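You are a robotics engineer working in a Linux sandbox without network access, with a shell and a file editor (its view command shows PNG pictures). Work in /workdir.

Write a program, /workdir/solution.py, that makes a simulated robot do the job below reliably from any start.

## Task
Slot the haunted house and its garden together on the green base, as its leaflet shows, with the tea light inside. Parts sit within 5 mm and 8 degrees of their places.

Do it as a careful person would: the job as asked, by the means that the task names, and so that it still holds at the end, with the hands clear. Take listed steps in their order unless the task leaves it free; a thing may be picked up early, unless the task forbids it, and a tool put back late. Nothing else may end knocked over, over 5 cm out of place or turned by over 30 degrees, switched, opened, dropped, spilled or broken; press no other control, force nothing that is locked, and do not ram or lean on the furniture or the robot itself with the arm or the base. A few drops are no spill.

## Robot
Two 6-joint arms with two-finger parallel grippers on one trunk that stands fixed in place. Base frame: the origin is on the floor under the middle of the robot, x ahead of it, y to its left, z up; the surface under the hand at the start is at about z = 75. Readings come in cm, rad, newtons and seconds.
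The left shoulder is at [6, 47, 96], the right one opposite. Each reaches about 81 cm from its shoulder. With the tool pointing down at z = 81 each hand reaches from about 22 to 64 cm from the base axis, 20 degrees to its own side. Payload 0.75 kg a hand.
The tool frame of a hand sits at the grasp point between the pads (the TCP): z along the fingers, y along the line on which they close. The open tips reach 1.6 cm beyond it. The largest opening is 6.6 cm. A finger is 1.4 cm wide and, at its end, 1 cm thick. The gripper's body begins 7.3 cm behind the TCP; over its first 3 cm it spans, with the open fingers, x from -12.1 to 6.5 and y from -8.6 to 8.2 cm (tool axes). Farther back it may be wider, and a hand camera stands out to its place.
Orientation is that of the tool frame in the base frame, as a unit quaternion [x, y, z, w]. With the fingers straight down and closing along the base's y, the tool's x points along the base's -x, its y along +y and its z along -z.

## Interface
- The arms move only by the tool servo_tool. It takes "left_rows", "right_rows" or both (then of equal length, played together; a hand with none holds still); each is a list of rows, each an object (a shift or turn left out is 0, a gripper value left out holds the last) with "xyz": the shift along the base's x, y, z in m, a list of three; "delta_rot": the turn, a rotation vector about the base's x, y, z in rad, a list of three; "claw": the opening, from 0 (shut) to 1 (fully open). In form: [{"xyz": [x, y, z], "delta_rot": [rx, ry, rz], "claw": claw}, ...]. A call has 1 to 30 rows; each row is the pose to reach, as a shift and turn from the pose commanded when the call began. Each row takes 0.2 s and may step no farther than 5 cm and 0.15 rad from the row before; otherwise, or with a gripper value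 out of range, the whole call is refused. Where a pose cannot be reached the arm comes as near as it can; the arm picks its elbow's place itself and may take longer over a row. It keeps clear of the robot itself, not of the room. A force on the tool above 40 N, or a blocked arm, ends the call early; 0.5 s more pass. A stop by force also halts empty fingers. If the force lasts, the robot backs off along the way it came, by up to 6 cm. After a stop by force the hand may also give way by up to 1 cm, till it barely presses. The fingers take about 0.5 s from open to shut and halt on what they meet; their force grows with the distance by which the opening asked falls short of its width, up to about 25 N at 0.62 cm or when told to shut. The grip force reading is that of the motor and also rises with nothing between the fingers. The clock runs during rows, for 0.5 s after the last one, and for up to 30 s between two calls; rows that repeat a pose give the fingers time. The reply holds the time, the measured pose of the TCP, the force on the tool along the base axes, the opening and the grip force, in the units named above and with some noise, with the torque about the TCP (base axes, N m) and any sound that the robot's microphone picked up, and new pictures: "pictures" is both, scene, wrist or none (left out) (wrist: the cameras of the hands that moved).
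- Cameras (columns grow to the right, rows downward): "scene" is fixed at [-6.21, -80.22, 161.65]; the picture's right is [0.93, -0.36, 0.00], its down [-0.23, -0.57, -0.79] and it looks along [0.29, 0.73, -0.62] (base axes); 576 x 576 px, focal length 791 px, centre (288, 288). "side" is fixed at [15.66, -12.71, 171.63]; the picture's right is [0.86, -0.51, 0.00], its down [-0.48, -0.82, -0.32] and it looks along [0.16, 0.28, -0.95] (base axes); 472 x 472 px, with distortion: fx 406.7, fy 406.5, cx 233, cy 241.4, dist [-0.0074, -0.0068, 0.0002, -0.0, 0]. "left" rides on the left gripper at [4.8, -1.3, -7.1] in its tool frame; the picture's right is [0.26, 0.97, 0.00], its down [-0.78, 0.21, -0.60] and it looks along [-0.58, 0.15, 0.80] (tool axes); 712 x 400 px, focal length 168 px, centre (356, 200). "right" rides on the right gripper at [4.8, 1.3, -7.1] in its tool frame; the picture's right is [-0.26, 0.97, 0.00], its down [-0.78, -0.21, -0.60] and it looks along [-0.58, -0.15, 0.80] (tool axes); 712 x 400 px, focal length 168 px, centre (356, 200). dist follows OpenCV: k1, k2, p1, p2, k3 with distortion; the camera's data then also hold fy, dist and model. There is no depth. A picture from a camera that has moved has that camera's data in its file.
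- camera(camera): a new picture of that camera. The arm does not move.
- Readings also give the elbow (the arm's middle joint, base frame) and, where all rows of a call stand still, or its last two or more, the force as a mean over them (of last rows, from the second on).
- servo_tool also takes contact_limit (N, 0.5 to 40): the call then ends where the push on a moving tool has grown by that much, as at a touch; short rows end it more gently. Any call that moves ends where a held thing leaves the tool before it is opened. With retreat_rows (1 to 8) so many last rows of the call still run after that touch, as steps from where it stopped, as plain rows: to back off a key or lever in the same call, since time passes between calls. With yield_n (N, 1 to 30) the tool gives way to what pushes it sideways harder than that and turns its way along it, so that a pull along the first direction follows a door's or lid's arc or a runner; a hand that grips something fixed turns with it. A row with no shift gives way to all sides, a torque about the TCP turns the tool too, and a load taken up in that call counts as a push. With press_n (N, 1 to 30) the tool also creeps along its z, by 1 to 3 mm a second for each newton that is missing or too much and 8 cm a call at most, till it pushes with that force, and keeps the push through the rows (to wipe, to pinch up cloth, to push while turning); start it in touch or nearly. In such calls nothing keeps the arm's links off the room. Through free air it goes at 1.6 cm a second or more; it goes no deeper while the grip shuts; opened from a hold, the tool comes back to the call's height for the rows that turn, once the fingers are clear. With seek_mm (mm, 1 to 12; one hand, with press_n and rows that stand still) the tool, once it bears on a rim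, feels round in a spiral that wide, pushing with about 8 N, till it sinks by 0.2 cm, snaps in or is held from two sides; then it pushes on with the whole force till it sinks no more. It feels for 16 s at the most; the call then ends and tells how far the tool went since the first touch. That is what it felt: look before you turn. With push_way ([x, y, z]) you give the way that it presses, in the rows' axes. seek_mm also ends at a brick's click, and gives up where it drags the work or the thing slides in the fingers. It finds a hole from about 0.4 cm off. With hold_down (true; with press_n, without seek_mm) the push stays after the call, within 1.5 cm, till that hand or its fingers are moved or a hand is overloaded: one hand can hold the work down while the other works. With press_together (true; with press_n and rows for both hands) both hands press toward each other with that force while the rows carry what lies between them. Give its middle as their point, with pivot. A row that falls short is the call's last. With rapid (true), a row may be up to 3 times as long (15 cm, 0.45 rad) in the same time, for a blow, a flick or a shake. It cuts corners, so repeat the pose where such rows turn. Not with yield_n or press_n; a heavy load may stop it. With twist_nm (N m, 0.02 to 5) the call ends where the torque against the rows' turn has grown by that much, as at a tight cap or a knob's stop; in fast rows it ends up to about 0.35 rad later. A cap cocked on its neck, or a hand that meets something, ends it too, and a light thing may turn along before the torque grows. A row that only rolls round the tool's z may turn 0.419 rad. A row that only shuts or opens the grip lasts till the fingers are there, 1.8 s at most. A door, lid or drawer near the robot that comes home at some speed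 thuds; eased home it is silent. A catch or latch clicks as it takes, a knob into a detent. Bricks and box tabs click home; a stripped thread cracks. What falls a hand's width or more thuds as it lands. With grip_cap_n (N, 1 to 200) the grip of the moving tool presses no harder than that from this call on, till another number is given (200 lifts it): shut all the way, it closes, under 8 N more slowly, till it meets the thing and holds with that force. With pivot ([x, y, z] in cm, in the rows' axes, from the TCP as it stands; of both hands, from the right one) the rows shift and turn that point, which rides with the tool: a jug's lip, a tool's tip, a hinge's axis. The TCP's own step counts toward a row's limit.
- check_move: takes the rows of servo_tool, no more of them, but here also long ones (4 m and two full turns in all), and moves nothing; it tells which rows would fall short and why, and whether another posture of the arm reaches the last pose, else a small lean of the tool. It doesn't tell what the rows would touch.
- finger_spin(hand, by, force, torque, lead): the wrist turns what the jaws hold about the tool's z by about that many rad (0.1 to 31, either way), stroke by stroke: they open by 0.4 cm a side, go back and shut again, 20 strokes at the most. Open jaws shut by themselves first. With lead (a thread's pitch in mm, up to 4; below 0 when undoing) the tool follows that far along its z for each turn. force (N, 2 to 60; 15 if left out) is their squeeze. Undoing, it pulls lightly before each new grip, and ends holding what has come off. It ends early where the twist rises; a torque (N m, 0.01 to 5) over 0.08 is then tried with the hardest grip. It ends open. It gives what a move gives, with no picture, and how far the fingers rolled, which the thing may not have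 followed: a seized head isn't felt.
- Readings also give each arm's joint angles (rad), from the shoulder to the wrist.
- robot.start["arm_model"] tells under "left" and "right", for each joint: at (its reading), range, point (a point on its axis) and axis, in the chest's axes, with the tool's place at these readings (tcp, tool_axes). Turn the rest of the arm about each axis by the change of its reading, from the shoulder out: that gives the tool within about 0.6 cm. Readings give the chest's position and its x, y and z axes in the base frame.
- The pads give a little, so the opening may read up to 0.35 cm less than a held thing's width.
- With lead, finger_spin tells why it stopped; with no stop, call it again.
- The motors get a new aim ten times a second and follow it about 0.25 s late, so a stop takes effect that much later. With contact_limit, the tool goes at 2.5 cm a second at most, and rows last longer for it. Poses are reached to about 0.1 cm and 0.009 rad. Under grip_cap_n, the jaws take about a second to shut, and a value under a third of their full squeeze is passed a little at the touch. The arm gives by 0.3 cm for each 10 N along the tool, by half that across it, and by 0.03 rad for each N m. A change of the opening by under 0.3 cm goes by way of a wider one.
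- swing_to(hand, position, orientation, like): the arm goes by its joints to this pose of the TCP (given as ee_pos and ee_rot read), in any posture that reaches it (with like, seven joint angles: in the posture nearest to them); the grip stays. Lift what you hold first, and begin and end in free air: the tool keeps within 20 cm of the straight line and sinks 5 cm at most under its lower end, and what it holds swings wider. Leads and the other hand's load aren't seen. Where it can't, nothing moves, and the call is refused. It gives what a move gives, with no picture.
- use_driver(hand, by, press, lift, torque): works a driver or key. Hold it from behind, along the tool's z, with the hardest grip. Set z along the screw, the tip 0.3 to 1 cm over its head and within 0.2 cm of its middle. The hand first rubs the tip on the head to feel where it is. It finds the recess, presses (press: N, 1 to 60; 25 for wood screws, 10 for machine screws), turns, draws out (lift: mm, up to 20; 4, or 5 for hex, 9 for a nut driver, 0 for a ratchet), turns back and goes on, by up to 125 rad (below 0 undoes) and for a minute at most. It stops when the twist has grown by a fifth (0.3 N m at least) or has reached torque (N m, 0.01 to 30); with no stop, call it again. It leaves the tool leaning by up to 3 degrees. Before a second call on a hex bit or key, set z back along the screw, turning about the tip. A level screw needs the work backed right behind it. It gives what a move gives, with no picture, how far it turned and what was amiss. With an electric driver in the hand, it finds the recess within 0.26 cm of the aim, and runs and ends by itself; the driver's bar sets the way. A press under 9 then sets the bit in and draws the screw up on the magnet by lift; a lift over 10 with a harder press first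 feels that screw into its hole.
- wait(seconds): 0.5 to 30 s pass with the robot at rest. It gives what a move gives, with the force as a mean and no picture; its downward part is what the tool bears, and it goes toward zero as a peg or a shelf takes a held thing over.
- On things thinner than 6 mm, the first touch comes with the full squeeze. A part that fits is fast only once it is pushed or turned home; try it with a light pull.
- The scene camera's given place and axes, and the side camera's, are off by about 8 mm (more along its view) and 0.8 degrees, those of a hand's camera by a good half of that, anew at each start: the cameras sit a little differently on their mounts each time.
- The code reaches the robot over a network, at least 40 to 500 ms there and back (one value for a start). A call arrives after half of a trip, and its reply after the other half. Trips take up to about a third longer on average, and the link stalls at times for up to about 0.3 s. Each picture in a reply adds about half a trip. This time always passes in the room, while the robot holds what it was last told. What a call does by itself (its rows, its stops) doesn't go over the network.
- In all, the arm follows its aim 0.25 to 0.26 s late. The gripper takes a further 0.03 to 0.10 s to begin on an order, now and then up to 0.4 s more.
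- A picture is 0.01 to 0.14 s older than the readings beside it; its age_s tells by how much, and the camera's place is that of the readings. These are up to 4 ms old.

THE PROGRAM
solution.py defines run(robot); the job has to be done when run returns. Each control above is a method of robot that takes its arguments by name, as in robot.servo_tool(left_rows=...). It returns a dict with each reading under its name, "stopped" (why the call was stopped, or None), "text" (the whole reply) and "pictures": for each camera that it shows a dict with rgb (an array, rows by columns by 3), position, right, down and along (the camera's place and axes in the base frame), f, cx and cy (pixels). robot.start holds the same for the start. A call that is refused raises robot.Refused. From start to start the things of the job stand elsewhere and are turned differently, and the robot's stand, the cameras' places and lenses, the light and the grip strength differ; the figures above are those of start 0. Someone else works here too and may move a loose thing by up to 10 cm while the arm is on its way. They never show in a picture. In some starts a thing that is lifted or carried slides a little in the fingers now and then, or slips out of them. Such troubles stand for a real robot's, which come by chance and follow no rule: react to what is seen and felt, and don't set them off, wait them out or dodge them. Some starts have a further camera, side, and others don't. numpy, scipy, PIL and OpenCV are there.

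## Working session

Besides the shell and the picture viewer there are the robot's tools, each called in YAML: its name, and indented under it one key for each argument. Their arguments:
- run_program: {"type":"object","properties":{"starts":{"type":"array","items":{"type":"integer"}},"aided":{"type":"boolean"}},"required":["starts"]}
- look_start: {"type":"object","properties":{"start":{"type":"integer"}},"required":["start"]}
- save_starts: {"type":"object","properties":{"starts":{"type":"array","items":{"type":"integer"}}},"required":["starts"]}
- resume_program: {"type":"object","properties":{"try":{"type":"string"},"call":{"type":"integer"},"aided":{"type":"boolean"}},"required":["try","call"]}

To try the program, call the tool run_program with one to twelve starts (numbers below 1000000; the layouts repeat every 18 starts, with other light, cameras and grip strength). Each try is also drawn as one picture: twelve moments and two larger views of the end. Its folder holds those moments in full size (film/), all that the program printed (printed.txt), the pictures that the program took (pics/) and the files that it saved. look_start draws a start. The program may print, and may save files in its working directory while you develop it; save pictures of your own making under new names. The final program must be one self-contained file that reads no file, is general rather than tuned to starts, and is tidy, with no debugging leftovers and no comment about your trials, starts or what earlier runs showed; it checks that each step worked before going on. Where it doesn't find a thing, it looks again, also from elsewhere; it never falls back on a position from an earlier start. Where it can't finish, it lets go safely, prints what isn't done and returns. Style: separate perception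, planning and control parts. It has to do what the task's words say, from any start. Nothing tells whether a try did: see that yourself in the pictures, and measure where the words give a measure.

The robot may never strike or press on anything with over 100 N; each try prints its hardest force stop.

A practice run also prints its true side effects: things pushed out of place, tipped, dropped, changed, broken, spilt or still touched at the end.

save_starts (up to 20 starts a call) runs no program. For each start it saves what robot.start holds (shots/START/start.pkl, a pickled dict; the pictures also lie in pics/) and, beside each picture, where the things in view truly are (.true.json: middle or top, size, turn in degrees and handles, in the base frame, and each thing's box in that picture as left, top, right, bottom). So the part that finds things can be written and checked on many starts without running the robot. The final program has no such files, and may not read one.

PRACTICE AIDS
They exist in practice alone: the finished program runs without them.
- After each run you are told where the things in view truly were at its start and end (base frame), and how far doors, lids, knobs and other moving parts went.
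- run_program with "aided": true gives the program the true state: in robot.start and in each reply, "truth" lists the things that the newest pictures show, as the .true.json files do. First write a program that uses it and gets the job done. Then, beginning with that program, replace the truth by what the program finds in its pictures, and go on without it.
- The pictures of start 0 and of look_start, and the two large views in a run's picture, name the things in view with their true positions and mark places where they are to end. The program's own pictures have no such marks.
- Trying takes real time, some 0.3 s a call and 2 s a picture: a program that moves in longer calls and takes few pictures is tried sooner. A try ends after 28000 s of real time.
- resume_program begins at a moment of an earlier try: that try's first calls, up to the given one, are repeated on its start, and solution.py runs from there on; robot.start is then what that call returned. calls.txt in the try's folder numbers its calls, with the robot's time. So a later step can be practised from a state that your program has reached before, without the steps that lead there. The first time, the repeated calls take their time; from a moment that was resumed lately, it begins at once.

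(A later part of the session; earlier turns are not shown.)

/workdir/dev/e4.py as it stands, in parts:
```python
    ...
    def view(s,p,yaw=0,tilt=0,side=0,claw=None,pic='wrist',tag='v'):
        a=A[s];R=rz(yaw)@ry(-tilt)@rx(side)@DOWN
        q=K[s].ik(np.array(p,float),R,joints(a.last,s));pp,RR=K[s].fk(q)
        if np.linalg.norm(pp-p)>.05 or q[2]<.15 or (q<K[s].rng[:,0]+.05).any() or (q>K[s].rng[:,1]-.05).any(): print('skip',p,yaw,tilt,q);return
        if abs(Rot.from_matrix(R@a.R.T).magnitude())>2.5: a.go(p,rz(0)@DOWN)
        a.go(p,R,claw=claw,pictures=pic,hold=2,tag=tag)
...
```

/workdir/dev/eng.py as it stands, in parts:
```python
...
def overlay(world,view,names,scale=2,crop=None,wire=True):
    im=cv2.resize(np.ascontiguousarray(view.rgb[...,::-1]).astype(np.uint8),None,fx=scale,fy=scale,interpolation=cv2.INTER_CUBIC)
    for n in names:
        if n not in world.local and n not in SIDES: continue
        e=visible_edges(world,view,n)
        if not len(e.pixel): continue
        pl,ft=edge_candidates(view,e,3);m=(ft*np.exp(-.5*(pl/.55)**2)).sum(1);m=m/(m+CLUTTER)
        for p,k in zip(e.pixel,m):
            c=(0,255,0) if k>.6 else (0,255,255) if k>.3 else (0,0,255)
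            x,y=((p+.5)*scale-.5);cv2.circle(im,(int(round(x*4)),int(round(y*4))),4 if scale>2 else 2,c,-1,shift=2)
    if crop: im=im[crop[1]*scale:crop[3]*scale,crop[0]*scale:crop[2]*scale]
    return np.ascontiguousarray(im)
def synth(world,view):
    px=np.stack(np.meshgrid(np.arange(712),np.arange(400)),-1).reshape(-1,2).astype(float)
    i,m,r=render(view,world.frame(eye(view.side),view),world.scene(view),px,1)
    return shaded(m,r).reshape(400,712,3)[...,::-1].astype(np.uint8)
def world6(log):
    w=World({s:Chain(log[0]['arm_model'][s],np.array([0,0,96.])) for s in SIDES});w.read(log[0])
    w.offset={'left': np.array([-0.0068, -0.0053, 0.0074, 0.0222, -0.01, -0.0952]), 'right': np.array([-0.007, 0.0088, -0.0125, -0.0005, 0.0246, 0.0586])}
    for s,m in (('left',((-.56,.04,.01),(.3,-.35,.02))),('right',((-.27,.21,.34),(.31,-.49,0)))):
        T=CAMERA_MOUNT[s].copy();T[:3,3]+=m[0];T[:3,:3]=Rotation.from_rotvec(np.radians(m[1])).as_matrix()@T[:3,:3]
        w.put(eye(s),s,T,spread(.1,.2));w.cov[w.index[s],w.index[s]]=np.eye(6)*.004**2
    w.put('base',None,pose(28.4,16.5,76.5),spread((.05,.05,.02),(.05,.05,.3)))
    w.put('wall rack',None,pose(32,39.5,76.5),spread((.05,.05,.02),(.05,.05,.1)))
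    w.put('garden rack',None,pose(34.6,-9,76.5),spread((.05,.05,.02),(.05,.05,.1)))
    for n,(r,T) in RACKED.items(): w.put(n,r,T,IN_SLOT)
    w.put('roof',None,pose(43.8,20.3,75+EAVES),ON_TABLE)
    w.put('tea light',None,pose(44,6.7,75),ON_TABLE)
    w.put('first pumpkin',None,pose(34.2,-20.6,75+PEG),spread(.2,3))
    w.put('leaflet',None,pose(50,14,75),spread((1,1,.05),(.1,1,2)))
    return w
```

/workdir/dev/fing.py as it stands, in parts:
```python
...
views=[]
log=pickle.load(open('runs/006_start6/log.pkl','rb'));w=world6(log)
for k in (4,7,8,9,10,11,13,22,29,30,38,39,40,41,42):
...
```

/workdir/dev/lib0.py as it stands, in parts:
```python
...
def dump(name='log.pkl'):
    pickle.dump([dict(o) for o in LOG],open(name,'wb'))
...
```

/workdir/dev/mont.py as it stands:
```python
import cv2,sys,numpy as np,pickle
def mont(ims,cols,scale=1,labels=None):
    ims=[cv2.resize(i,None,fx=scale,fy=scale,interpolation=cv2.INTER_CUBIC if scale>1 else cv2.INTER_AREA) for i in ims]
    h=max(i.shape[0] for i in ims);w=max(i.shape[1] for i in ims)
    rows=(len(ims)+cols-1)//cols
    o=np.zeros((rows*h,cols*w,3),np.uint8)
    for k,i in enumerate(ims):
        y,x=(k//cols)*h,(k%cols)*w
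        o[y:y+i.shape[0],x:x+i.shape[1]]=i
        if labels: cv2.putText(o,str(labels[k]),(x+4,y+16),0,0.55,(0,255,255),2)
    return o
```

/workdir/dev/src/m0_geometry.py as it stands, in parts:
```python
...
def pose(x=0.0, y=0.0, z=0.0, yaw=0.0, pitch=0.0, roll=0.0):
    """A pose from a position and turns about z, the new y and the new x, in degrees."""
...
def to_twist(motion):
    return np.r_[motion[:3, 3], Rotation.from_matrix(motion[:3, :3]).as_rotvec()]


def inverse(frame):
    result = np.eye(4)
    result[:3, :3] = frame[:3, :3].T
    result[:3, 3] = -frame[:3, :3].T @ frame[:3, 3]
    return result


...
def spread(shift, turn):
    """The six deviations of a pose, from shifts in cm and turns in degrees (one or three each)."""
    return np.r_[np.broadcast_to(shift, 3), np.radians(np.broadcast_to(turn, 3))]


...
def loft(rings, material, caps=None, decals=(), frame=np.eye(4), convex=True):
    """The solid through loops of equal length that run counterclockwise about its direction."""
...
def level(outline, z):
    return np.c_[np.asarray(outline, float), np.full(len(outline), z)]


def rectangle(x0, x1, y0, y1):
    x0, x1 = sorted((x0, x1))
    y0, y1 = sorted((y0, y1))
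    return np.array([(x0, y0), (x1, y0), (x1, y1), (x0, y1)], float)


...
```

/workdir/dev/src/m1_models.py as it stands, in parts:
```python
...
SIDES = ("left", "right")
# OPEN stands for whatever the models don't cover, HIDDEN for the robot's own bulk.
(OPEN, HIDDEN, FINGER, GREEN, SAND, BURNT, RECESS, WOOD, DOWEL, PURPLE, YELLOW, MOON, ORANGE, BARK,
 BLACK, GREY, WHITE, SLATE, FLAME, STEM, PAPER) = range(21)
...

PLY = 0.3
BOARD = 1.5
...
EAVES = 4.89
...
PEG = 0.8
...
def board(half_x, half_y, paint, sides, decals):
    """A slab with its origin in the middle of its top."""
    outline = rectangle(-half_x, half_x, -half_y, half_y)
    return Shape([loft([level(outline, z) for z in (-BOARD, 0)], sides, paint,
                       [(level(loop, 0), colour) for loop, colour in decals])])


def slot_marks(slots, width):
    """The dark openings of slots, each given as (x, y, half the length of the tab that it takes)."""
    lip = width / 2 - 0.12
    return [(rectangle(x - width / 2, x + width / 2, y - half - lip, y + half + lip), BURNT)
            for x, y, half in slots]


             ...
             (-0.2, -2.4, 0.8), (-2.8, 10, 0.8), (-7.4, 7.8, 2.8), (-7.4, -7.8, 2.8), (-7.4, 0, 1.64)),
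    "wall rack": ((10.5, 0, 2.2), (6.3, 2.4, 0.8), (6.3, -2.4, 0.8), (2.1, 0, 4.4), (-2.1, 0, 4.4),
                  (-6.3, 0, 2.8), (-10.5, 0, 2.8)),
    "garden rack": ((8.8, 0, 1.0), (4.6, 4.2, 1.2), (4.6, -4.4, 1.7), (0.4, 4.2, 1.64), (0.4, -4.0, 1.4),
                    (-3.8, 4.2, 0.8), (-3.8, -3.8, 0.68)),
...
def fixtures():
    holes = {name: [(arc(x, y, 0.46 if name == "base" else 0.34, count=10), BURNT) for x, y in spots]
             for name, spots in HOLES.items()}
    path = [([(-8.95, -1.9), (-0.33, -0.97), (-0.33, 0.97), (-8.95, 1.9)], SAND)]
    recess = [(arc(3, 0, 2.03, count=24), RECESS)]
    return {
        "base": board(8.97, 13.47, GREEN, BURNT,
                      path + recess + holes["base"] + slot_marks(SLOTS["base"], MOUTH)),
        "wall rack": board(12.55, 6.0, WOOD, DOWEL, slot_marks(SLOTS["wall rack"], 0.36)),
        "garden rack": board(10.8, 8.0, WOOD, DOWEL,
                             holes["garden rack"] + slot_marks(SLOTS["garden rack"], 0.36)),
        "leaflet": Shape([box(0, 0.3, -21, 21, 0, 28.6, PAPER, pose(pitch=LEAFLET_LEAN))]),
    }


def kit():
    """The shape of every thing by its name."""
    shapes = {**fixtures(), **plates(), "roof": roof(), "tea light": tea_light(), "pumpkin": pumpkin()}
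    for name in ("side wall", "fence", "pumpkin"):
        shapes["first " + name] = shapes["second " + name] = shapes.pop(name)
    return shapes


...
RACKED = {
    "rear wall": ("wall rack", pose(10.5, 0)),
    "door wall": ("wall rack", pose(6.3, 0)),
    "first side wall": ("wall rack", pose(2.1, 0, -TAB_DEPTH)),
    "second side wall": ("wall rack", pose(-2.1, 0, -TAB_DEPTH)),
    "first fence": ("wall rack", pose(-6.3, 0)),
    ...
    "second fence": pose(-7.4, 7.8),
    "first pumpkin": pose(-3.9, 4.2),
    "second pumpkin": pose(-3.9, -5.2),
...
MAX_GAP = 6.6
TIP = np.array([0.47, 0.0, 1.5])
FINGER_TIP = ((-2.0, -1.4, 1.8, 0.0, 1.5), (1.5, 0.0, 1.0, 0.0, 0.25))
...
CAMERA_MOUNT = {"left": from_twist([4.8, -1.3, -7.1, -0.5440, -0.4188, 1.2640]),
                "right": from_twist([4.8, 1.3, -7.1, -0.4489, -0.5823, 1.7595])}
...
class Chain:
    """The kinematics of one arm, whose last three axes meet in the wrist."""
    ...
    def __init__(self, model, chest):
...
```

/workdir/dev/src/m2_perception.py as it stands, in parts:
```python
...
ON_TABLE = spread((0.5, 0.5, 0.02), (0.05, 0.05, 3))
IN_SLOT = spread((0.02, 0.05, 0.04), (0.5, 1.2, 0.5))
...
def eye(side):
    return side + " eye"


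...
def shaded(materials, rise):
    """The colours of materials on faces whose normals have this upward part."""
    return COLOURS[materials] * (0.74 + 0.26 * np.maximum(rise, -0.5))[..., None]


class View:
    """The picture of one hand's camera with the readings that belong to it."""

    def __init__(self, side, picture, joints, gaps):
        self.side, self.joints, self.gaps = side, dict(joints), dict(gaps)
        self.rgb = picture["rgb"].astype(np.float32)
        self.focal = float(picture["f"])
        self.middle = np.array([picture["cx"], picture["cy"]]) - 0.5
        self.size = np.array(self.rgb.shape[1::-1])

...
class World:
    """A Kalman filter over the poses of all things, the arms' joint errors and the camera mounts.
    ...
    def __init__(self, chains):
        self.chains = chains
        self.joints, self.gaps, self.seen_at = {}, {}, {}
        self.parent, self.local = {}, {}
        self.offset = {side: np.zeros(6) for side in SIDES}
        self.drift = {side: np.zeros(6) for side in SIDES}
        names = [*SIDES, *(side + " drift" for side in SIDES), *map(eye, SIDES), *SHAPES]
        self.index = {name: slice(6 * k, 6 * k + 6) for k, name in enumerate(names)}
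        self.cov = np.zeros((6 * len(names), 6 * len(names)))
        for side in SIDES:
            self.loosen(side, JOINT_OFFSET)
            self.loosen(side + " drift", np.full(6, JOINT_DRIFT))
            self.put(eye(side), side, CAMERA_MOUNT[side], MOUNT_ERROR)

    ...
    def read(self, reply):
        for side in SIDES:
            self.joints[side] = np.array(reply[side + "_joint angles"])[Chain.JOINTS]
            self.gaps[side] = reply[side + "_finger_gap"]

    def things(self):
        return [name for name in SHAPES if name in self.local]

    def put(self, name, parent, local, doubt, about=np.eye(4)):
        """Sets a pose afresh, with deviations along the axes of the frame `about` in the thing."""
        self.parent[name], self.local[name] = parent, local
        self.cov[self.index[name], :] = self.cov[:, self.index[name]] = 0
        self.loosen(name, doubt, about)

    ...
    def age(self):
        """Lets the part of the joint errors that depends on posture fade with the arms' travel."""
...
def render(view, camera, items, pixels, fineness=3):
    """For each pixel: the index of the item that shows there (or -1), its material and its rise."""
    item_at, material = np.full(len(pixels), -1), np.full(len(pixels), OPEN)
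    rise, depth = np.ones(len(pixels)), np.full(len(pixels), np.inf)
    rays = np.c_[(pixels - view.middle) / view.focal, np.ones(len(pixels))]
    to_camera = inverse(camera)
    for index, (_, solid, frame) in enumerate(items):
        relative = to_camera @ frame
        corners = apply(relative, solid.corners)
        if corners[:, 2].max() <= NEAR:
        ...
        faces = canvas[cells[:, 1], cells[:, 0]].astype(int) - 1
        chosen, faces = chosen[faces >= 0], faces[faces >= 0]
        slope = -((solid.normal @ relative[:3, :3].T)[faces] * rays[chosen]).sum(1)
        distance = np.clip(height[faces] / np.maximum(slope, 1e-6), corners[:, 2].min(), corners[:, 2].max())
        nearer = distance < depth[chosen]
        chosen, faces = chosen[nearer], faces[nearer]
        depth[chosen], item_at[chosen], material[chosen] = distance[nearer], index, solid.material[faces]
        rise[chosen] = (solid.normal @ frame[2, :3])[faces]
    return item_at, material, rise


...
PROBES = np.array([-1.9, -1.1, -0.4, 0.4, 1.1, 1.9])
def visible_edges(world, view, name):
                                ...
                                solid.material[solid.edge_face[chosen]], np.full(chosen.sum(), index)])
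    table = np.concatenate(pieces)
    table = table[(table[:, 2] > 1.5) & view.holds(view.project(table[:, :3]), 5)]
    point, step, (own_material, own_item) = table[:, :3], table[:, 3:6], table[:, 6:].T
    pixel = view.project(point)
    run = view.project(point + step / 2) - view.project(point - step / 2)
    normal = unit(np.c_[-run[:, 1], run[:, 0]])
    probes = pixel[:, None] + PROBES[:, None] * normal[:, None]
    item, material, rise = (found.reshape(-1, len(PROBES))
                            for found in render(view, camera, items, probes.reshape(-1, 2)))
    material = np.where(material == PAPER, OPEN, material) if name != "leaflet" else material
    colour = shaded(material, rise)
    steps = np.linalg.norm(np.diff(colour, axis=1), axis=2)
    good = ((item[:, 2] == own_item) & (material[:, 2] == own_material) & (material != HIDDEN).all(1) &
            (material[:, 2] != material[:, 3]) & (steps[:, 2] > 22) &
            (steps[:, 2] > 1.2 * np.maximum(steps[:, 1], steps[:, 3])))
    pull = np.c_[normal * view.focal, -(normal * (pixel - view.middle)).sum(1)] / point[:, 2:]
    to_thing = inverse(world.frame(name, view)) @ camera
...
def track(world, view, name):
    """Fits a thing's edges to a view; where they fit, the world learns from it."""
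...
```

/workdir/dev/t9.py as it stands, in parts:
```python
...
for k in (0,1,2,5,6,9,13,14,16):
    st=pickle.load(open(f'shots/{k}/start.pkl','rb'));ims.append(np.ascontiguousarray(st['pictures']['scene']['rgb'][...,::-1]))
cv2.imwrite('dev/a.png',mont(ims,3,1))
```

View /workdir/dev/a.png

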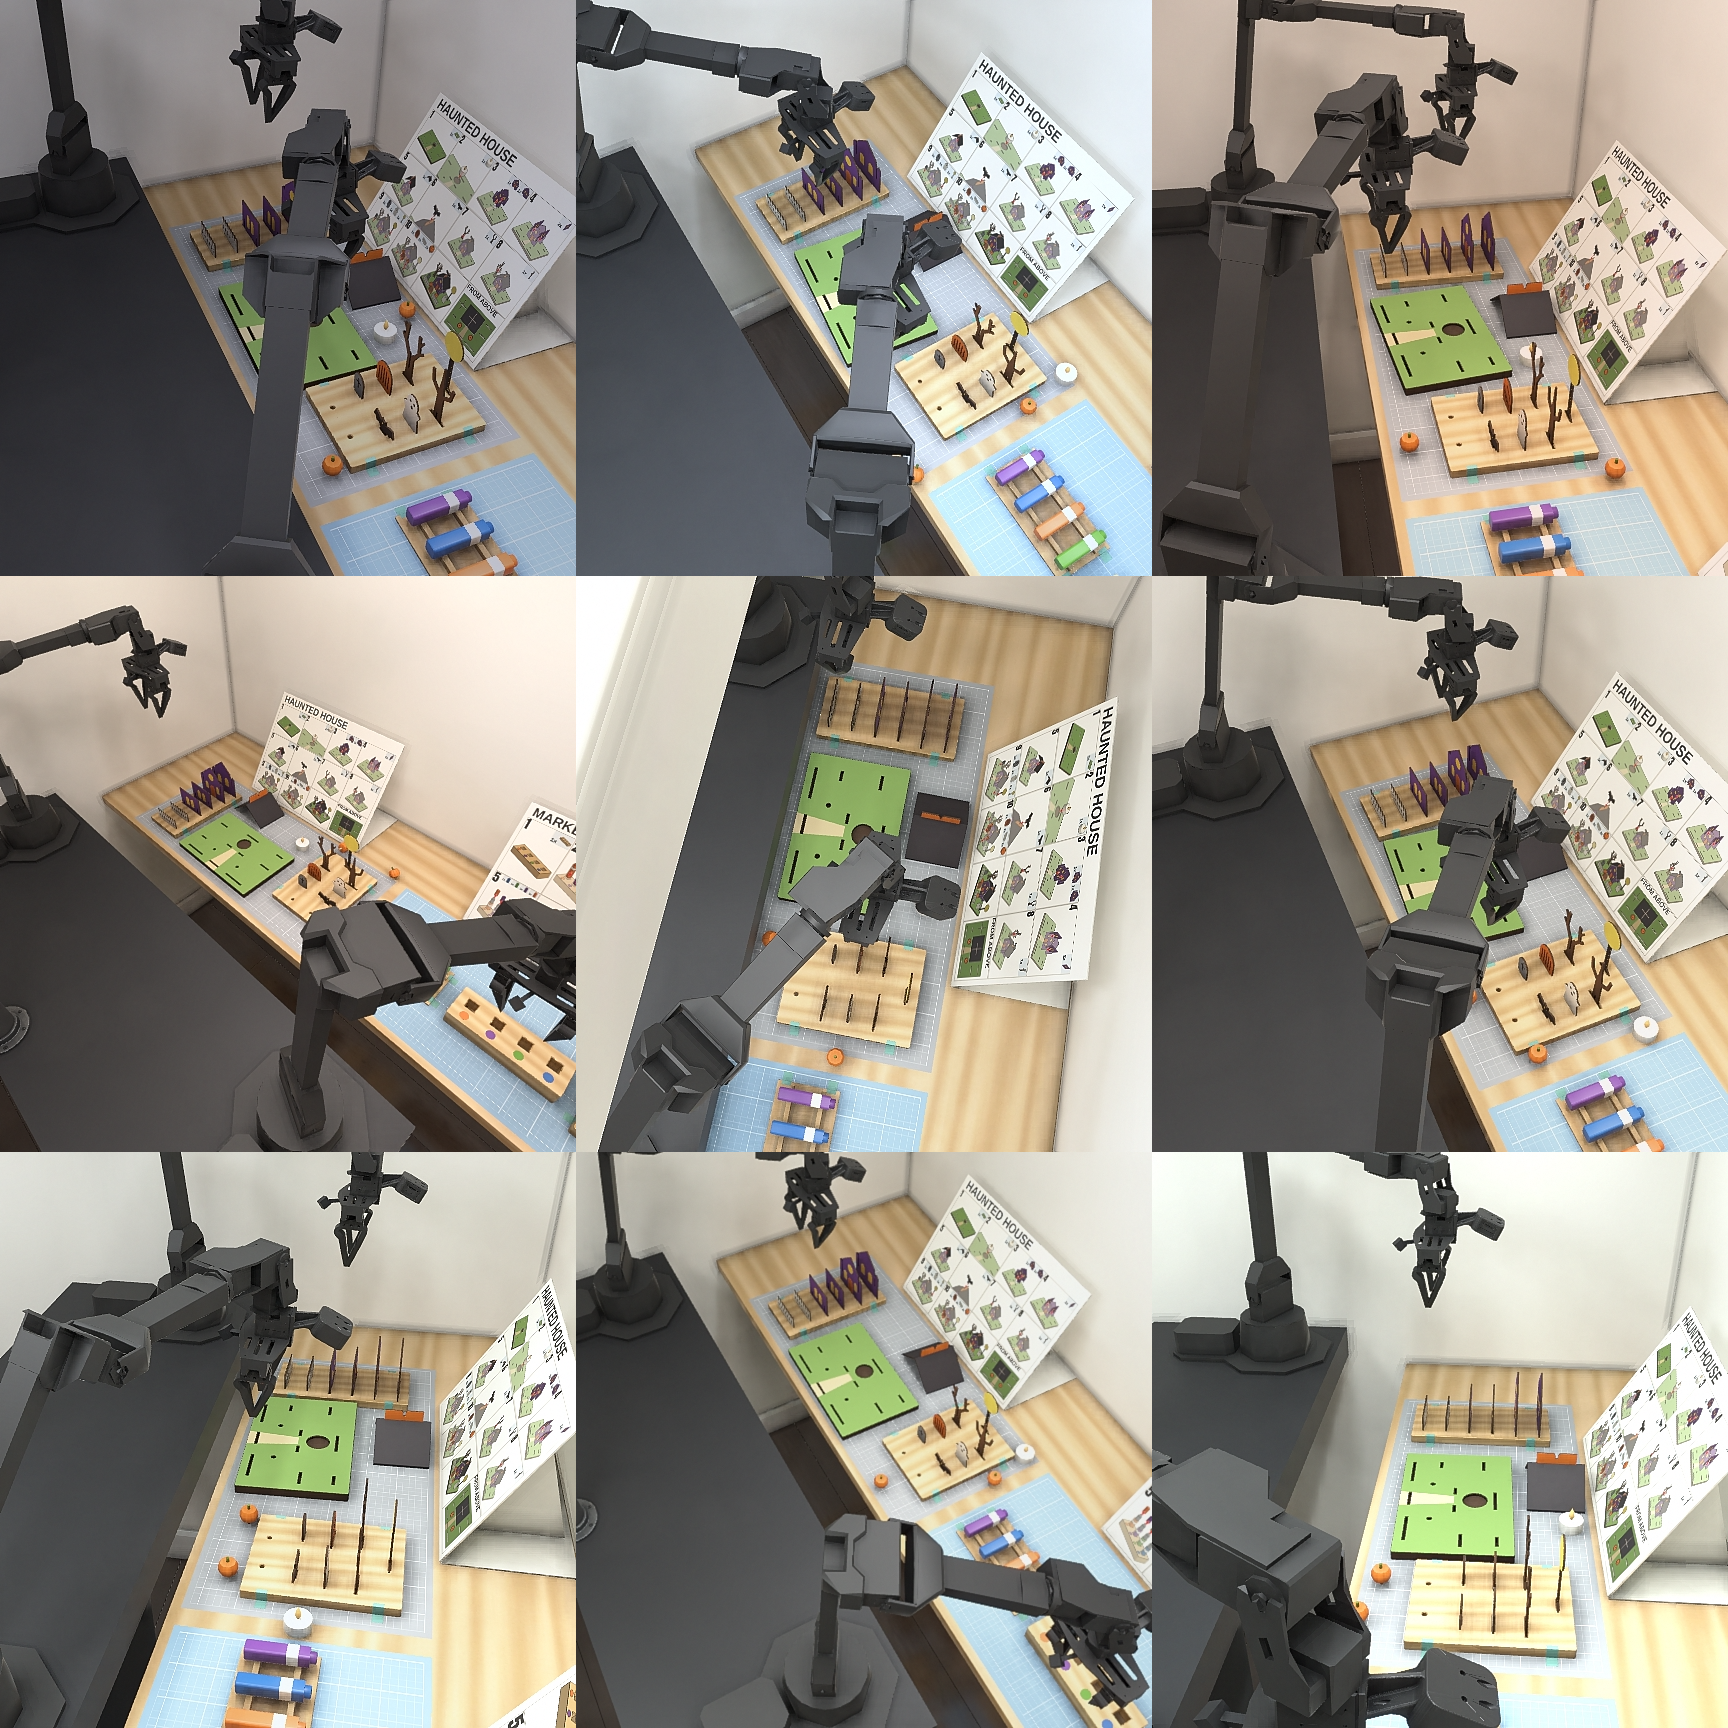

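```bash
cd /workdir && python3 - <<'EOF'
import re
p='dev/src/m1_models.py';s=open(p).read()
a=s.index('(OPEN, HIDDEN, FINGER');b=s.index('PLY = 0.3')
s=s[:a]+'''(OPEN, HIDDEN, FINGER, GREEN, SAND, SLOT, BURNT, RECESS, PINE, OAK, DOWEL, PURPLE, YELLOW, MOON, ORANGE,
 BARK, BLACK, GREY, WHITE, SLATE, FLAME, STEM, PAPER) = range(23)
COLOURS = np.array([
    (170, 165, 160), (70, 64, 58), (80, 72, 64), (150, 175, 96), (235, 212, 160), (42, 32, 22),
    (95, 65, 45), (84, 63, 49), (235, 192, 140), (190, 150, 102), (160, 128, 90), (145, 86, 134),
    (260, 196, 82), (290, 250, 112), (240, 122, 55), (145, 97, 63), (75, 62, 55), (152, 140, 130),
    (255, 235, 216), (70, 62, 58), (300, 240, 150), (120, 115, 45), (270, 250, 232)], np.float32)

'''+s[b:]
s=s.replace("y + half + lip), BURNT)","y + half + lip), SLOT)").replace("count=10), BURNT)","count=10), SLOT)")
s=s.replace("board(8.97, 13.47, GREEN, BURNT,","board(8.97, 13.47, GREEN, SLOT,").replace("board(12.55, 6.0, WOOD,","board(12.55, 6.0, OAK,").replace("board(10.8, 8.0, WOOD,","board(10.8, 8.0, PINE,")
a=s.index('TIP = np.array([0.47');b=s.index('PALM = ')
s=s[:a]+'''TIP = np.array([0.35, 0.0, 1.63])
FINGER_TIP = ((-1.5, -1.233, 1.47, 0.3, 1.5), (1.63, -0.138, 0.837, 0.0, 0.194))
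FINGER_NECK = ((-5.5, -2.8, 3.3, 0.1, 2.75), (-1.5, -1.28, 1.55, 0.25, 1.56))
FINGER_ROOT = ((-7.3, -2.4, 2.6, 0.2, 2.9), (-5.5, -2.8, 3.3, 0.1, 2.75))


def finger(rows, sign, material):
    return loft([level(rectangle(x0, x1, sign * y0, sign * y1), z) for z, x0, x1, y0, y1 in rows], material)


FINGERS = {sign: (finger(FINGER_TIP, sign, FINGER), finger(FINGER_NECK, sign, HIDDEN),
                  finger(FINGER_ROOT, sign, HIDDEN)) for sign in (-1, 1)}
'''+s[b:]
open(p,'w').write(s)

p='dev/src/m2_perception.py';s=open(p).read()
s=s.replace("return COLOURS[materials] * (0.74 + 0.26 * np.maximum(rise, -0.5))[..., None]","return COLOURS[materials] * (0.62 + 0.38 * np.maximum(rise, -0.2))[..., None]")
s=s.replace('''    def __init__(self, side, picture, joints, gaps):
        self.side, self.joints, self.gaps = side, dict(joints), dict(gaps)
        self.rgb = picture["rgb"].astype(np.float32)
''','''    def __init__(self, world, side, picture):
        self.side, self.joints, self.gaps = side, dict(world.joints), dict(world.gaps)
        self.rgb = world.balanced(side, picture["rgb"].astype(np.float32))
''')
s=s.replace('''        self.parent, self.local = {}, {}
''','''        self.parent, self.local, self.gain = {}, {}, {}
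''')
s=s.replace('''    def things(self):
''','''    def balanced(self, side, rgb):
        """A picture with its camera's exposure and cast taken out, as judged by the base's green."""
        pixels = rgb[::3, ::3].reshape(-1, 3)
        red, green, blue = pixels.T
        lawn = pixels[(green > 70) & (green > 1.06 * red) & (green > 1.45 * blue) & (green < 2.4 * blue)]
        if len(lawn) > 400:
            gain = COLOURS[GREEN] / np.median(lawn, axis=0)
            self.gain[side] = 0.6 * self.gain.get(side, gain) + 0.4 * gain
        return rgb * self.gain.get(side, np.float32(1))

    def things(self):
''')
s=s.replace('"""For each pixel: the index of the item that shows there (or -1), its material and its rise."""','"""For each pixel: the index of the item that shows there (or -1), its material, rise and depth."""')
s=s.replace("return item_at, material, rise\n","return item_at, material, rise, depth\n")
s=s.replace('''    item, material, rise = (found.reshape(-1, len(PROBES))
                            for found in''','''    item, material, rise, _ = (found.reshape(-1, len(PROBES))
                               for found in''')
open(p,'w').write(s)
p='dev/eng.py';s=open(p).read()
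s=s.replace("i,m,r=render","i,m,r,_=render").replace("return shaded(m,r).reshape","return np.clip(shaded(m,r),0,255).reshape").replace("np.ascontiguousarray(view.rgb[...,::-1])","np.ascontiguousarray(np.clip(view.rgb[...,::-1],0,255))")
open(p,'w').write(s)
EOF
cat > dev/t4.py <<'EOF'
import sys;sys.path.insert(0,'dev')
from eng import *
log=pickle.load(open('runs/006_start6/log.pkl','rb'))
w=World({s:Chain(log[0]['arm_model'][s],np.array([0,0,96.])) for s in SIDES});w.read(log[0])
w.put('base',None,pose(28.4,16.5,76.5),spread((1,1,.02),(.05,.05,2)))
w.put('wall rack',None,pose(32,39.5,76.5),spread((1,1,.02),(.05,.05,2)))
w.put('garden rack',None,pose(34.6,-9,76.5),spread((1,1,.02),(.05,.05,2)))
for n,(r,T) in RACKED.items(): w.put(n,r,T,IN_SLOT)
w.put('roof',None,pose(43.8,20.3,75+EAVES),ON_TABLE)
w.put('tea light',None,pose(44,6.7,75),ON_TABLE)
w.put('first pumpkin',None,pose(34.2,-20.6,75+PEG),spread((.5,.5,.02),3))
w.put('leaflet',None,pose(50,14,75),spread((1,1,.05),(.1,1,2)))
views=[]
for k,o in enumerate(log):
    if not o.get('pictures'): continue
    w.read(o);w.age()
    for s in SIDES:
        if s not in o['pictures']: continue
        v=View(w,s,o['pictures'][s]);t=time.time();out=[];views.append(v)
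        for n in [s,'base','wall rack','garden rack','roof','tea light','first pumpkin','leaflet',*RACKED]:
            g=track(w,v,n)
            if g.amount>=4: out.append(f'{n[:9]}:{g.amount:.0f}/{g.share:.2f}'+('' if g else '!'))
        print(k,s,f'{time.time()-t:.1f}s',*out)
for s in SIDES: print(s,w.offset[s]*1000,w.local[eye(s)][:3,3]-CAMERA_MOUNT[s][:3,3],w.gain[s])
for n in w.things(): print(n,to_twist(w.local[n])*[1,1,1,57.3,57.3,57.3], to_twist(inverse(RACKED[n][1])@w.local[n])*[1,1,1,57.3,57.3,57.3] if n in RACKED else '')
pickle.dump((w.offset,w.local),open('dev/w6.pkl','wb'))
ims=[overlay(w,views[i],w.things()+[views[i].side],2,(130,0,600,330)) for i in (4,13,20,30)]
cv2.imwrite('dev/a.png',mont(ims,2,1))
EOF
python3 dev/t4.py
```

```text
0 left 0.6s left:75/0.85 base:435/0.73 wall rack:92/0.81 garden ra:161/0.79 roof:21/0.91 leaflet:117/0.84 rear wall:57/0.83 door wall:104/0.73 first sid:68/0.65 second si:69/0.74 first fen:67/0.89 second fe:38/0.72 graveston:29/0.82 bat:14/0.60
0 right 0.4s right:75/0.72 base:192/0.72 wall rack:129/0.76 garden ra:240/0.82 roof:121/0.82 tea light:11/0.70 first pum:29/0.62 leaflet:116/0.71 rear wall:47/0.78 door wall:27/0.73 moon:68/0.79 forked tr:69/0.83 tall tree:32/0.73 gate:52/0.63 ghost:44/0.78 graveston:15/0.84 bat:30/0.89
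2 left 0.3s left:65/0.83 base:401/0.70 wall rack:209/0.82 garden ra:187/0.76 roof:80/0.75 first pum:54/0.65 leaflet:107/0.80 rear wall:57/0.62 door wall:64/0.66 first sid:70/0.64 second si:66/0.60 first fen:33/0.83 second fe:72/0.86 gate:45/0.71 ghost:68/0.84 graveston:42/0.82 bat:50/0.67
3 left 0.3s left:76/0.88 base:415/0.68 wall rack:121/0.83 garden ra:111/0.73 roof:9/0.91 leaflet:46/0.91 rear wall:81/0.77 door wall:128/0.75 first sid:84/0.80 second si:86/0.81 first fen:64/0.83 second fe:93/0.79 graveston:22/0.67
4 left 0.3s left:74/0.88 base:540/0.32! wall rack:210/0.21! roof:8/0.88 leaflet:95/0.70 rear wall:27/0.89 door wall:48/0.88 first sid:43/0.71 second si:114/0.74 first fen:122/0.88 second fe:157/0.73
5 left 0.3s left:80/0.81 base:271/0.78 wall rack:244/0.81 roof:56/0.87 tea light:9/0.49! leaflet:21/0.79 rear wall:72/0.76 door wall:146/0.73 first sid:117/0.69 second si:117/0.71 first fen:73/0.88 second fe:83/0.77
6 left 0.2s left:71/0.84 base:151/0.88 wall rack:245/0.83 roof:256/0.83 leaflet:17/0.91 rear wall:86/0.72 door wall:174/0.69 first sid:96/0.71 second si:79/0.69 first fen:53/0.87 second fe:95/0.87
7 left 0.2s left:54/0.74 base:176/0.75 wall rack:226/0.82 roof:43/0.90 leaflet:74/0.91 rear wall:66/0.76 door wall:48/0.72 first sid:76/0.62 second si:72/0.60 first fen:41/0.87 second fe:51/0.86
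8 left 0.2s left:51/0.83 base:199/0.75 wall rack:121/0.81 leaflet:38/0.64 rear wall:163/0.85 door wall:166/0.78 first sid:95/0.77 second si:48/0.68 first fen:98/0.83 second fe:76/0.84
9 left 0.2s left:32/0.84 base:229/0.81 wall rack:226/0.82 garden ra:167/0.84 roof:84/0.87 tea light:22/0.79 rear wall:46/0.64 door wall:189/0.73 first sid:76/0.69 second si:144/0.71 first fen:21/0.67 moon:36/0.64 forked tr:50/0.76 gate:15/0.71
10 left 0.3s left:31/0.73 wall rack:67/0.80 rear wall:115/0.83 door wall:156/0.80 first sid:102/0.82 second si:61/0.78 first fen:63/0.72 second fe:86/0.64
11 left 0.3s left:53/0.85 base:81/0.68 wall rack:139/0.78 garden ra:80/0.76 roof:74/0.76 tea light:21/0.78 first pum:18/0.60 leaflet:27/0.68 rear wall:138/0.81 door wall:158/0.67 first sid:79/0.67 second si:112/0.75 first fen:126/0.73 second fe:147/0.77 moon:45/0.45! forked tr:30/0.64 tall tree:24/0.64 gate:16/0.78 ghost:9/0.54! graveston:13/0.73 bat:9/0.65
12 left 0.3s left:80/0.83 base:441/0.69 wall rack:6/0.81! garden ra:115/0.81 roof:143/0.77 tea light:24/0.78 first pum:14/0.62 leaflet:104/0.79 rear wall:22/0.88 moon:36/0.62 forked tr:20/0.70 tall tree:14/0.53 gate:11/0.87 ghost:6/0.63! graveston:9/0.76 bat:8/0.75
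13 left 0.2s left:76/0.82 base:412/0.74 garden ra:115/0.78 roof:266/0.84 tea light:29/0.79 first pum:19/0.69 leaflet:40/0.92 moon:50/0.73 forked tr:63/0.63 tall tree:38/0.52 gate:20/0.55 ghost:24/0.72 graveston:13/0.77 bat:12/0.76
14 left 0.2s left:72/0.82 base:199/0.77 garden ra:216/0.77 roof:11/0.91 tea light:58/0.77 first pum:22/0.67 leaflet:90/0.91 forked tr:19/0.85 tall tree:63/0.69 gate:52/0.60 ghost:37/0.79 graveston:27/0.74 bat:17/0.55
15 left 0.3s left:66/0.87 base:207/0.86 garden ra:187/0.72 roof:327/0.82 tea light:36/0.83 leaflet:105/0.53 moon:77/0.74 forked tr:107/0.81 tall tree:62/0.70 gate:39/0.42!
16 left 0.3s left:67/0.89 base:316/0.87 wall rack:260/0.83 garden ra:158/0.83 roof:227/0.85 tea light:6/0.56! leaflet:25/0.75 rear wall:40/0.79 door wall:333/0.69 first sid:120/0.77 forked tr:52/0.76
17 left 0.2s left:68/0.88 base:359/0.80 wall rack:299/0.75 garden ra:177/0.78 roof:238/0.87 tea light:47/0.80 leaflet:29/0.89 rear wall:252/0.72 door wall:174/0.52 first sid:100/0.58 moon:28/0.70 forked tr:21/0.66
18 left 0.3s left:76/0.80 base:518/0.73 garden ra:120/0.73 roof:255/0.85 tea light:32/0.69 first pum:14/0.64 leaflet:98/0.68 moon:65/0.41! forked tr:44/0.65 tall tree:35/0.56 gate:40/0.51 ghost:36/0.75 graveston:36/0.74 bat:17/0.67
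19 left 0.3s left:78/0.87 base:48/0.89 garden ra:255/0.79 roof:85/0.90 tea light:61/0.79 leaflet:136/0.68 gate:33/0.47 graveston:155/0.81
20 left 0.2s left:76/0.87 base:211/0.67 garden ra:132/0.72 tea light:68/0.81 first pum:11/0.47! leaflet:84/0.81 moon:99/0.54 forked tr:163/0.70 tall tree:83/0.71 gate:15/0.68 ghost:68/0.82
21 left 0.2s left:79/0.76 base:482/0.80 wall rack:282/0.80 garden ra:146/0.67 roof:165/0.84 tea light:17/0.82 leaflet:35/0.92 first sid:79/0.63 second si:177/0.72 first fen:74/0.89 second fe:137/0.88 graveston:109/0.87 bat:34/0.79
22 left 0.2s left:70/0.79 base:472/0.77 wall rack:99/0.87 garden ra:145/0.79 roof:115/0.84 leaflet:59/0.65 rear wall:107/0.59 door wall:128/0.63 first sid:77/0.61 second si:50/0.70 moon:5/0.81! forked tr:71/0.67 gate:16/0.46!
23 left 0.2s left:77/0.80 base:453/0.77 wall rack:159/0.86 roof:115/0.90 leaflet:24/0.92 rear wall:26/0.77 door wall:154/0.70 first sid:70/0.60 second si:37/0.68 first fen:46/0.79 second fe:43/0.83
24 left 0.2s left:79/0.80 base:444/0.68 wall rack:153/0.85 roof:70/0.91 tea light:18/0.82 leaflet:38/0.92 rear wall:19/0.72 door wall:165/0.71 first sid:66/0.65 second si:60/0.52 first fen:46/0.82 second fe:56/0.81
25 left 0.3s left:70/0.87 base:542/0.79 wall rack:282/0.81 garden ra:172/0.76 roof:96/0.84 tea light:27/0.86 first pum:36/0.65 leaflet:64/0.85 first sid:43/0.48 second si:178/0.75 first fen:72/0.75 second fe:77/0.87 gate:46/0.83 ghost:52/0.84 graveston:38/0.87 bat:33/0.65
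26 left 0.3s left:76/0.89 base:425/0.66 wall rack:86/0.83 garden ra:170/0.75 first pum:46/0.57 leaflet:85/0.80 rear wall:69/0.73 door wall:84/0.71 first sid:53/0.57 second si:52/0.48 first fen:40/0.73 second fe:47/0.84 gate:48/0.57 ghost:63/0.70 graveston:37/0.82 bat:39/0.60
27 right 0.2s right:80/0.89 base:353/0.61 wall rack:116/0.78 garden ra:137/0.84 roof:102/0.79 tea light:10/0.70 first pum:25/0.54 leaflet:84/0.69 rear wall:36/0.52 door wall:12/0.57 moon:54/0.77 forked tr:22/0.89 tall tree:38/0.83 gate:51/0.52 ghost:34/0.79 graveston:25/0.83 bat:35/0.61
28 right 0.2s right:84/0.90 base:309/0.70 wall rack:15/0.85 garden ra:167/0.81 roof:116/0.71 tea light:5/0.60! first pum:32/0.68 leaflet:134/0.71 moon:73/0.77 forked tr:45/0.88 tall tree:60/0.78 gate:66/0.48 ghost:55/0.82 graveston:27/0.82 bat:41/0.71
29 right 0.2s right:84/0.90 base:348/0.71 wall rack:13/0.91 garden ra:300/0.76 roof:169/0.65 tea light:9/0.50! first pum:38/0.64 leaflet:67/0.53 moon:42/0.76 forked tr:69/0.79 tall tree:86/0.78 gate:126/0.26! ghost:64/0.86 graveston:69/0.79 bat:71/0.68
30 right 0.2s right:77/0.84 base:238/0.74 garden ra:189/0.74 roof:81/0.76 tea light:12/0.38! first pum:39/0.65 leaflet:39/0.49 moon:60/0.79 forked tr:9/0.78 tall tree:56/0.86 gate:100/0.19! ghost:71/0.84 graveston:100/0.83 bat:76/0.55
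31 right 0.2s right:84/0.89 base:316/0.78 garden ra:241/0.84 first pum:32/0.63 leaflet:29/0.71 moon:76/0.79 forked tr:80/0.82 tall tree:84/0.84 gate:109/0.20! ghost:68/0.82 graveston:38/0.77 bat:60/0.58
32 right 0.1s right:83/0.85 base:374/0.26! garden ra:201/0.81 first pum:6/0.90! leaflet:31/0.80 moon:48/0.79 forked tr:108/0.81 tall tree:123/0.77 gate:105/0.31! ghost:79/0.84 graveston:59/0.75 bat:62/0.65
33 right 0.2s right:79/0.55 base:282/0.22! garden ra:246/0.57 roof:14/0.91 tea light:28/0.77 leaflet:32/0.76 moon:57/0.83 forked tr:90/0.81 tall tree:16/0.90 gate:81/0.37! ghost:16/0.86 graveston:51/0.81 bat:11/0.65
34 right 0.2s right:75/0.55 base:284/0.23! garden ra:262/0.59 roof:13/0.91 tea light:28/0.76 leaflet:31/0.74 moon:52/0.82 forked tr:92/0.80 tall tree:16/0.91 gate:79/0.38! ghost:16/0.84 graveston:50/0.80 bat:11/0.66
35 right 0.1s right:85/0.64 garden ra:89/0.84 ghost:82/0.84 bat:70/0.87
36 right 0.1s right:85/0.86 garden ra:164/0.75 first pum:66/0.76 tall tree:73/0.65 ghost:39/0.87 bat:21/0.79
37 right 0.1s right:85/0.85 garden ra:135/0.78 first pum:60/0.77 moon:15/0.75 tall tree:51/0.61 ghost:167/0.84 bat:26/0.84
38 right 0.2s right:74/0.84 garden ra:165/0.77 tea light:45/0.67 first pum:40/0.71 leaflet:43/0.90 moon:4/0.46! forked tr:170/0.63 tall tree:27/0.79 gate:204/0.68 ghost:96/0.84 graveston:30/0.92 bat:80/0.81
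39 right 0.2s right:64/0.84 base:261/0.81 garden ra:128/0.80 first pum:35/0.72 leaflet:110/0.79 moon:49/0.82 forked tr:9/0.86 tall tree:78/0.71 gate:97/0.48 ghost:75/0.86 graveston:44/0.86 bat:55/0.70
40 right 0.2s right:51/0.76 base:225/0.81 garden ra:190/0.80 first pum:35/0.69 leaflet:22/0.79 moon:40/0.69 forked tr:19/0.75 tall tree:17/0.62 gate:14/0.29! ghost:79/0.80 graveston:55/0.89 bat:55/0.80
41 right 0.2s right:28/0.82 base:438/0.65 wall rack:235/0.86 garden ra:107/0.75 roof:46/0.74 tea light:5/0.56! first pum:47/0.67 door wall:208/0.67 first sid:129/0.54 second si:49/0.49 first fen:8/0.83 moon:16/0.64 forked tr:47/0.88 tall tree:90/0.78 gate:82/0.44 ghost:77/0.81 graveston:36/0.90 bat:58/0.77
42 right 0.2s right:34/0.57 base:523/0.68 wall rack:243/0.80 garden ra:394/0.81 first pum:47/0.56 first sid:88/0.57 second si:142/0.65 first fen:94/0.83 second fe:57/0.78 forked tr:13/0.77 tall tree:93/0.78 gate:114/0.36! ghost:89/0.74 graveston:61/0.88 bat:64/0.68
43 right 0.2s right:78/0.71 base:476/0.65 wall rack:214/0.80 garden ra:300/0.76 roof:132/0.75 tea light:7/0.73 leaflet:142/0.69 second si:96/0.60 first fen:62/0.86 second fe:76/0.82 tall tree:22/0.52 gate:185/0.22! ghost:71/0.80 graveston:124/0.87
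44 right 0.2s right:73/0.87 base:362/0.65 wall rack:124/0.68 garden ra:226/0.78 roof:104/0.83 tea light:27/0.82 first pum:6/0.76 leaflet:113/0.51 rear wall:52/0.81 door wall:14/0.64 moon:64/0.74 forked tr:94/0.72 gate:70/0.50 graveston:40/0.88 bat:32/0.59
45 right 0.2s right:83/0.89 base:185/0.68 garden ra:409/0.81 moon:11/0.68 forked tr:141/0.67 gate:87/0.49 graveston:12/0.69
46 right 0.2s right:84/0.89 base:314/0.60 garden ra:271/0.76 moon:107/0.82 forked tr:173/0.74 tall tree:29/0.73 gate:45/0.67 ghost:6/0.61 graveston:38/0.81
47 right 0.2s right:85/0.84 base:149/0.73 garden ra:162/0.81 first pum:21/0.56 moon:134/0.78 forked tr:107/0.81 gate:74/0.64 graveston:42/0.83 bat:44/0.55
48 right 0.2s right:79/0.88 base:340/0.71 garden ra:111/0.81 roof:114/0.83 first pum:26/0.67 moon:57/0.74 forked tr:22/0.82 tall tree:79/0.72 gate:49/0.47 ghost:54/0.83 graveston:29/0.89 bat:36/0.57
left [ -5.58  -1.44   0.79  24.01  -5.82 -90.05] [-0.59  0.05  0.12] [0.86 0.89 0.89]
right [-7.52  1.19 -1.19 -0.16 20.73 60.55] [-0.3   0.02  0.32] [0.98 0.97 0.95]
base [28.4  16.33 76.49 -0.01  0.05 -0.21] 
wall rack [32.12 39.37 76.44  0.1   0.06 -0.19] 
garden rack [34.51 -9.23 76.46 -0.08 -0.   -0.21] 
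leaflet [50.48 14.81 75.33  0.5   3.63  0.48] 
rear wall [10.51  0.    0.07 -0.05 -0.    0.13] [ 0.01  0.    0.07 -0.05 -0.    0.13]
door wall [ 6.29 -0.01  0.08 -0.14  0.02  0.03] [-0.01 -0.01  0.08 -0.14  0.02  0.03]
moon [8.83 0.02 0.03 0.   0.15 0.16] [0.03 0.02 0.03 0.   0.15 0.16]
forked tree [ 4.62  4.21 -0.02 -0.09  0.05 -0.14] [ 0.02  0.01 -0.02 -0.09  0.05 -0.14]
tall tree [ 4.61 -4.4  -1.04 -0.05  0.01  0.55] [ 0.01 -0.   -0.04 -0.05  0.01  0.55]
ghost [ 0.41 -4.    0.06  0.06  0.23  0.24] [ 0.01 -0.    0.06  0.06  0.23  0.24]
gate [ 0.42  4.2   0.03 -0.05  0.03  0.1 ] [ 0.02 -0.    0.03 -0.05  0.03  0.1 ]
gravestone [-3.8   4.2   0.08 -0.11  0.22  0.02] [ 0.    0.    0.08 -0.11  0.22  0.02]
bat [-3.79 -3.79 -0.84  0.32 -0.07  0.23] [ 0.01  0.01  0.06  0.32 -0.07  0.23]
roof [43.82 20.14 79.96 -0.    0.03 -0.76] 
tea light [44.09  6.41 74.95 -0.05 -0.04 -3.76] 
first side wall [ 2.08  0.   -0.98  0.04  0.01  0.02] [-0.02  0.    0.02  0.04  0.01  0.02]
second side wall [-2.12 -0.   -0.99 -0.1  -0.07  0.01] [-0.02 -0.    0.01 -0.1  -0.07  0.01]
first fence [-6.33  0.    0.09 -0.   -0.57 -0.12] [-0.03  0.    0.09 -0.   -0.57 -0.12]
second fence [-10.54  -0.     0.1    0.05  -0.27   0.09] [-0.04 -0.    0.1   0.05 -0.27  0.09]
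first pumpkin [ 34.08 -20.78  75.82   0.65   0.39   0.81] 
```

```bash
cd /workdir && cat > dev/t10.py <<'EOF'
exec(open('dev/t4.py').read().split("views=[]")[0])
ims=[]
for k,o in enumerate(log):
    if not o.get('pictures'): continue
    w.read(o);w.age()
    for s in SIDES:
        if s not in o['pictures']: continue
        v=View(w,s,o['pictures'][s])
        for n in [s,'base','wall rack','garden rack','roof','tea light','first pumpkin','leaflet',*RACKED]: g=track(w,v,n)
        if k in (4,32,33): ims.append(overlay(w,v,w.things()+[s],2,(130,0,600,330)));print(k,o['stopped'],o['pictures'][s].get('age_s'),o[s+'_ee_pos'],o[s+'_wrist_force'])
        if k==38: ims.append(overlay(w,v,w.things()+[s],4,(300,0,535,165)))
cv2.imwrite('dev/a.png',mont(ims,2,1))
EOF
python3 dev/t10.py
```

```text
4 None 0.047 [20.15, 38.91, 87.23] [2.5, -0.2, 1.2]
32 None 0.024 [20.2, -4.66, 81.61] [-1.5, -5.2, 1.1]
33 None 0.015 [20.4, -4.35, 81.11] [1.8, 7.3, -2.0]
```

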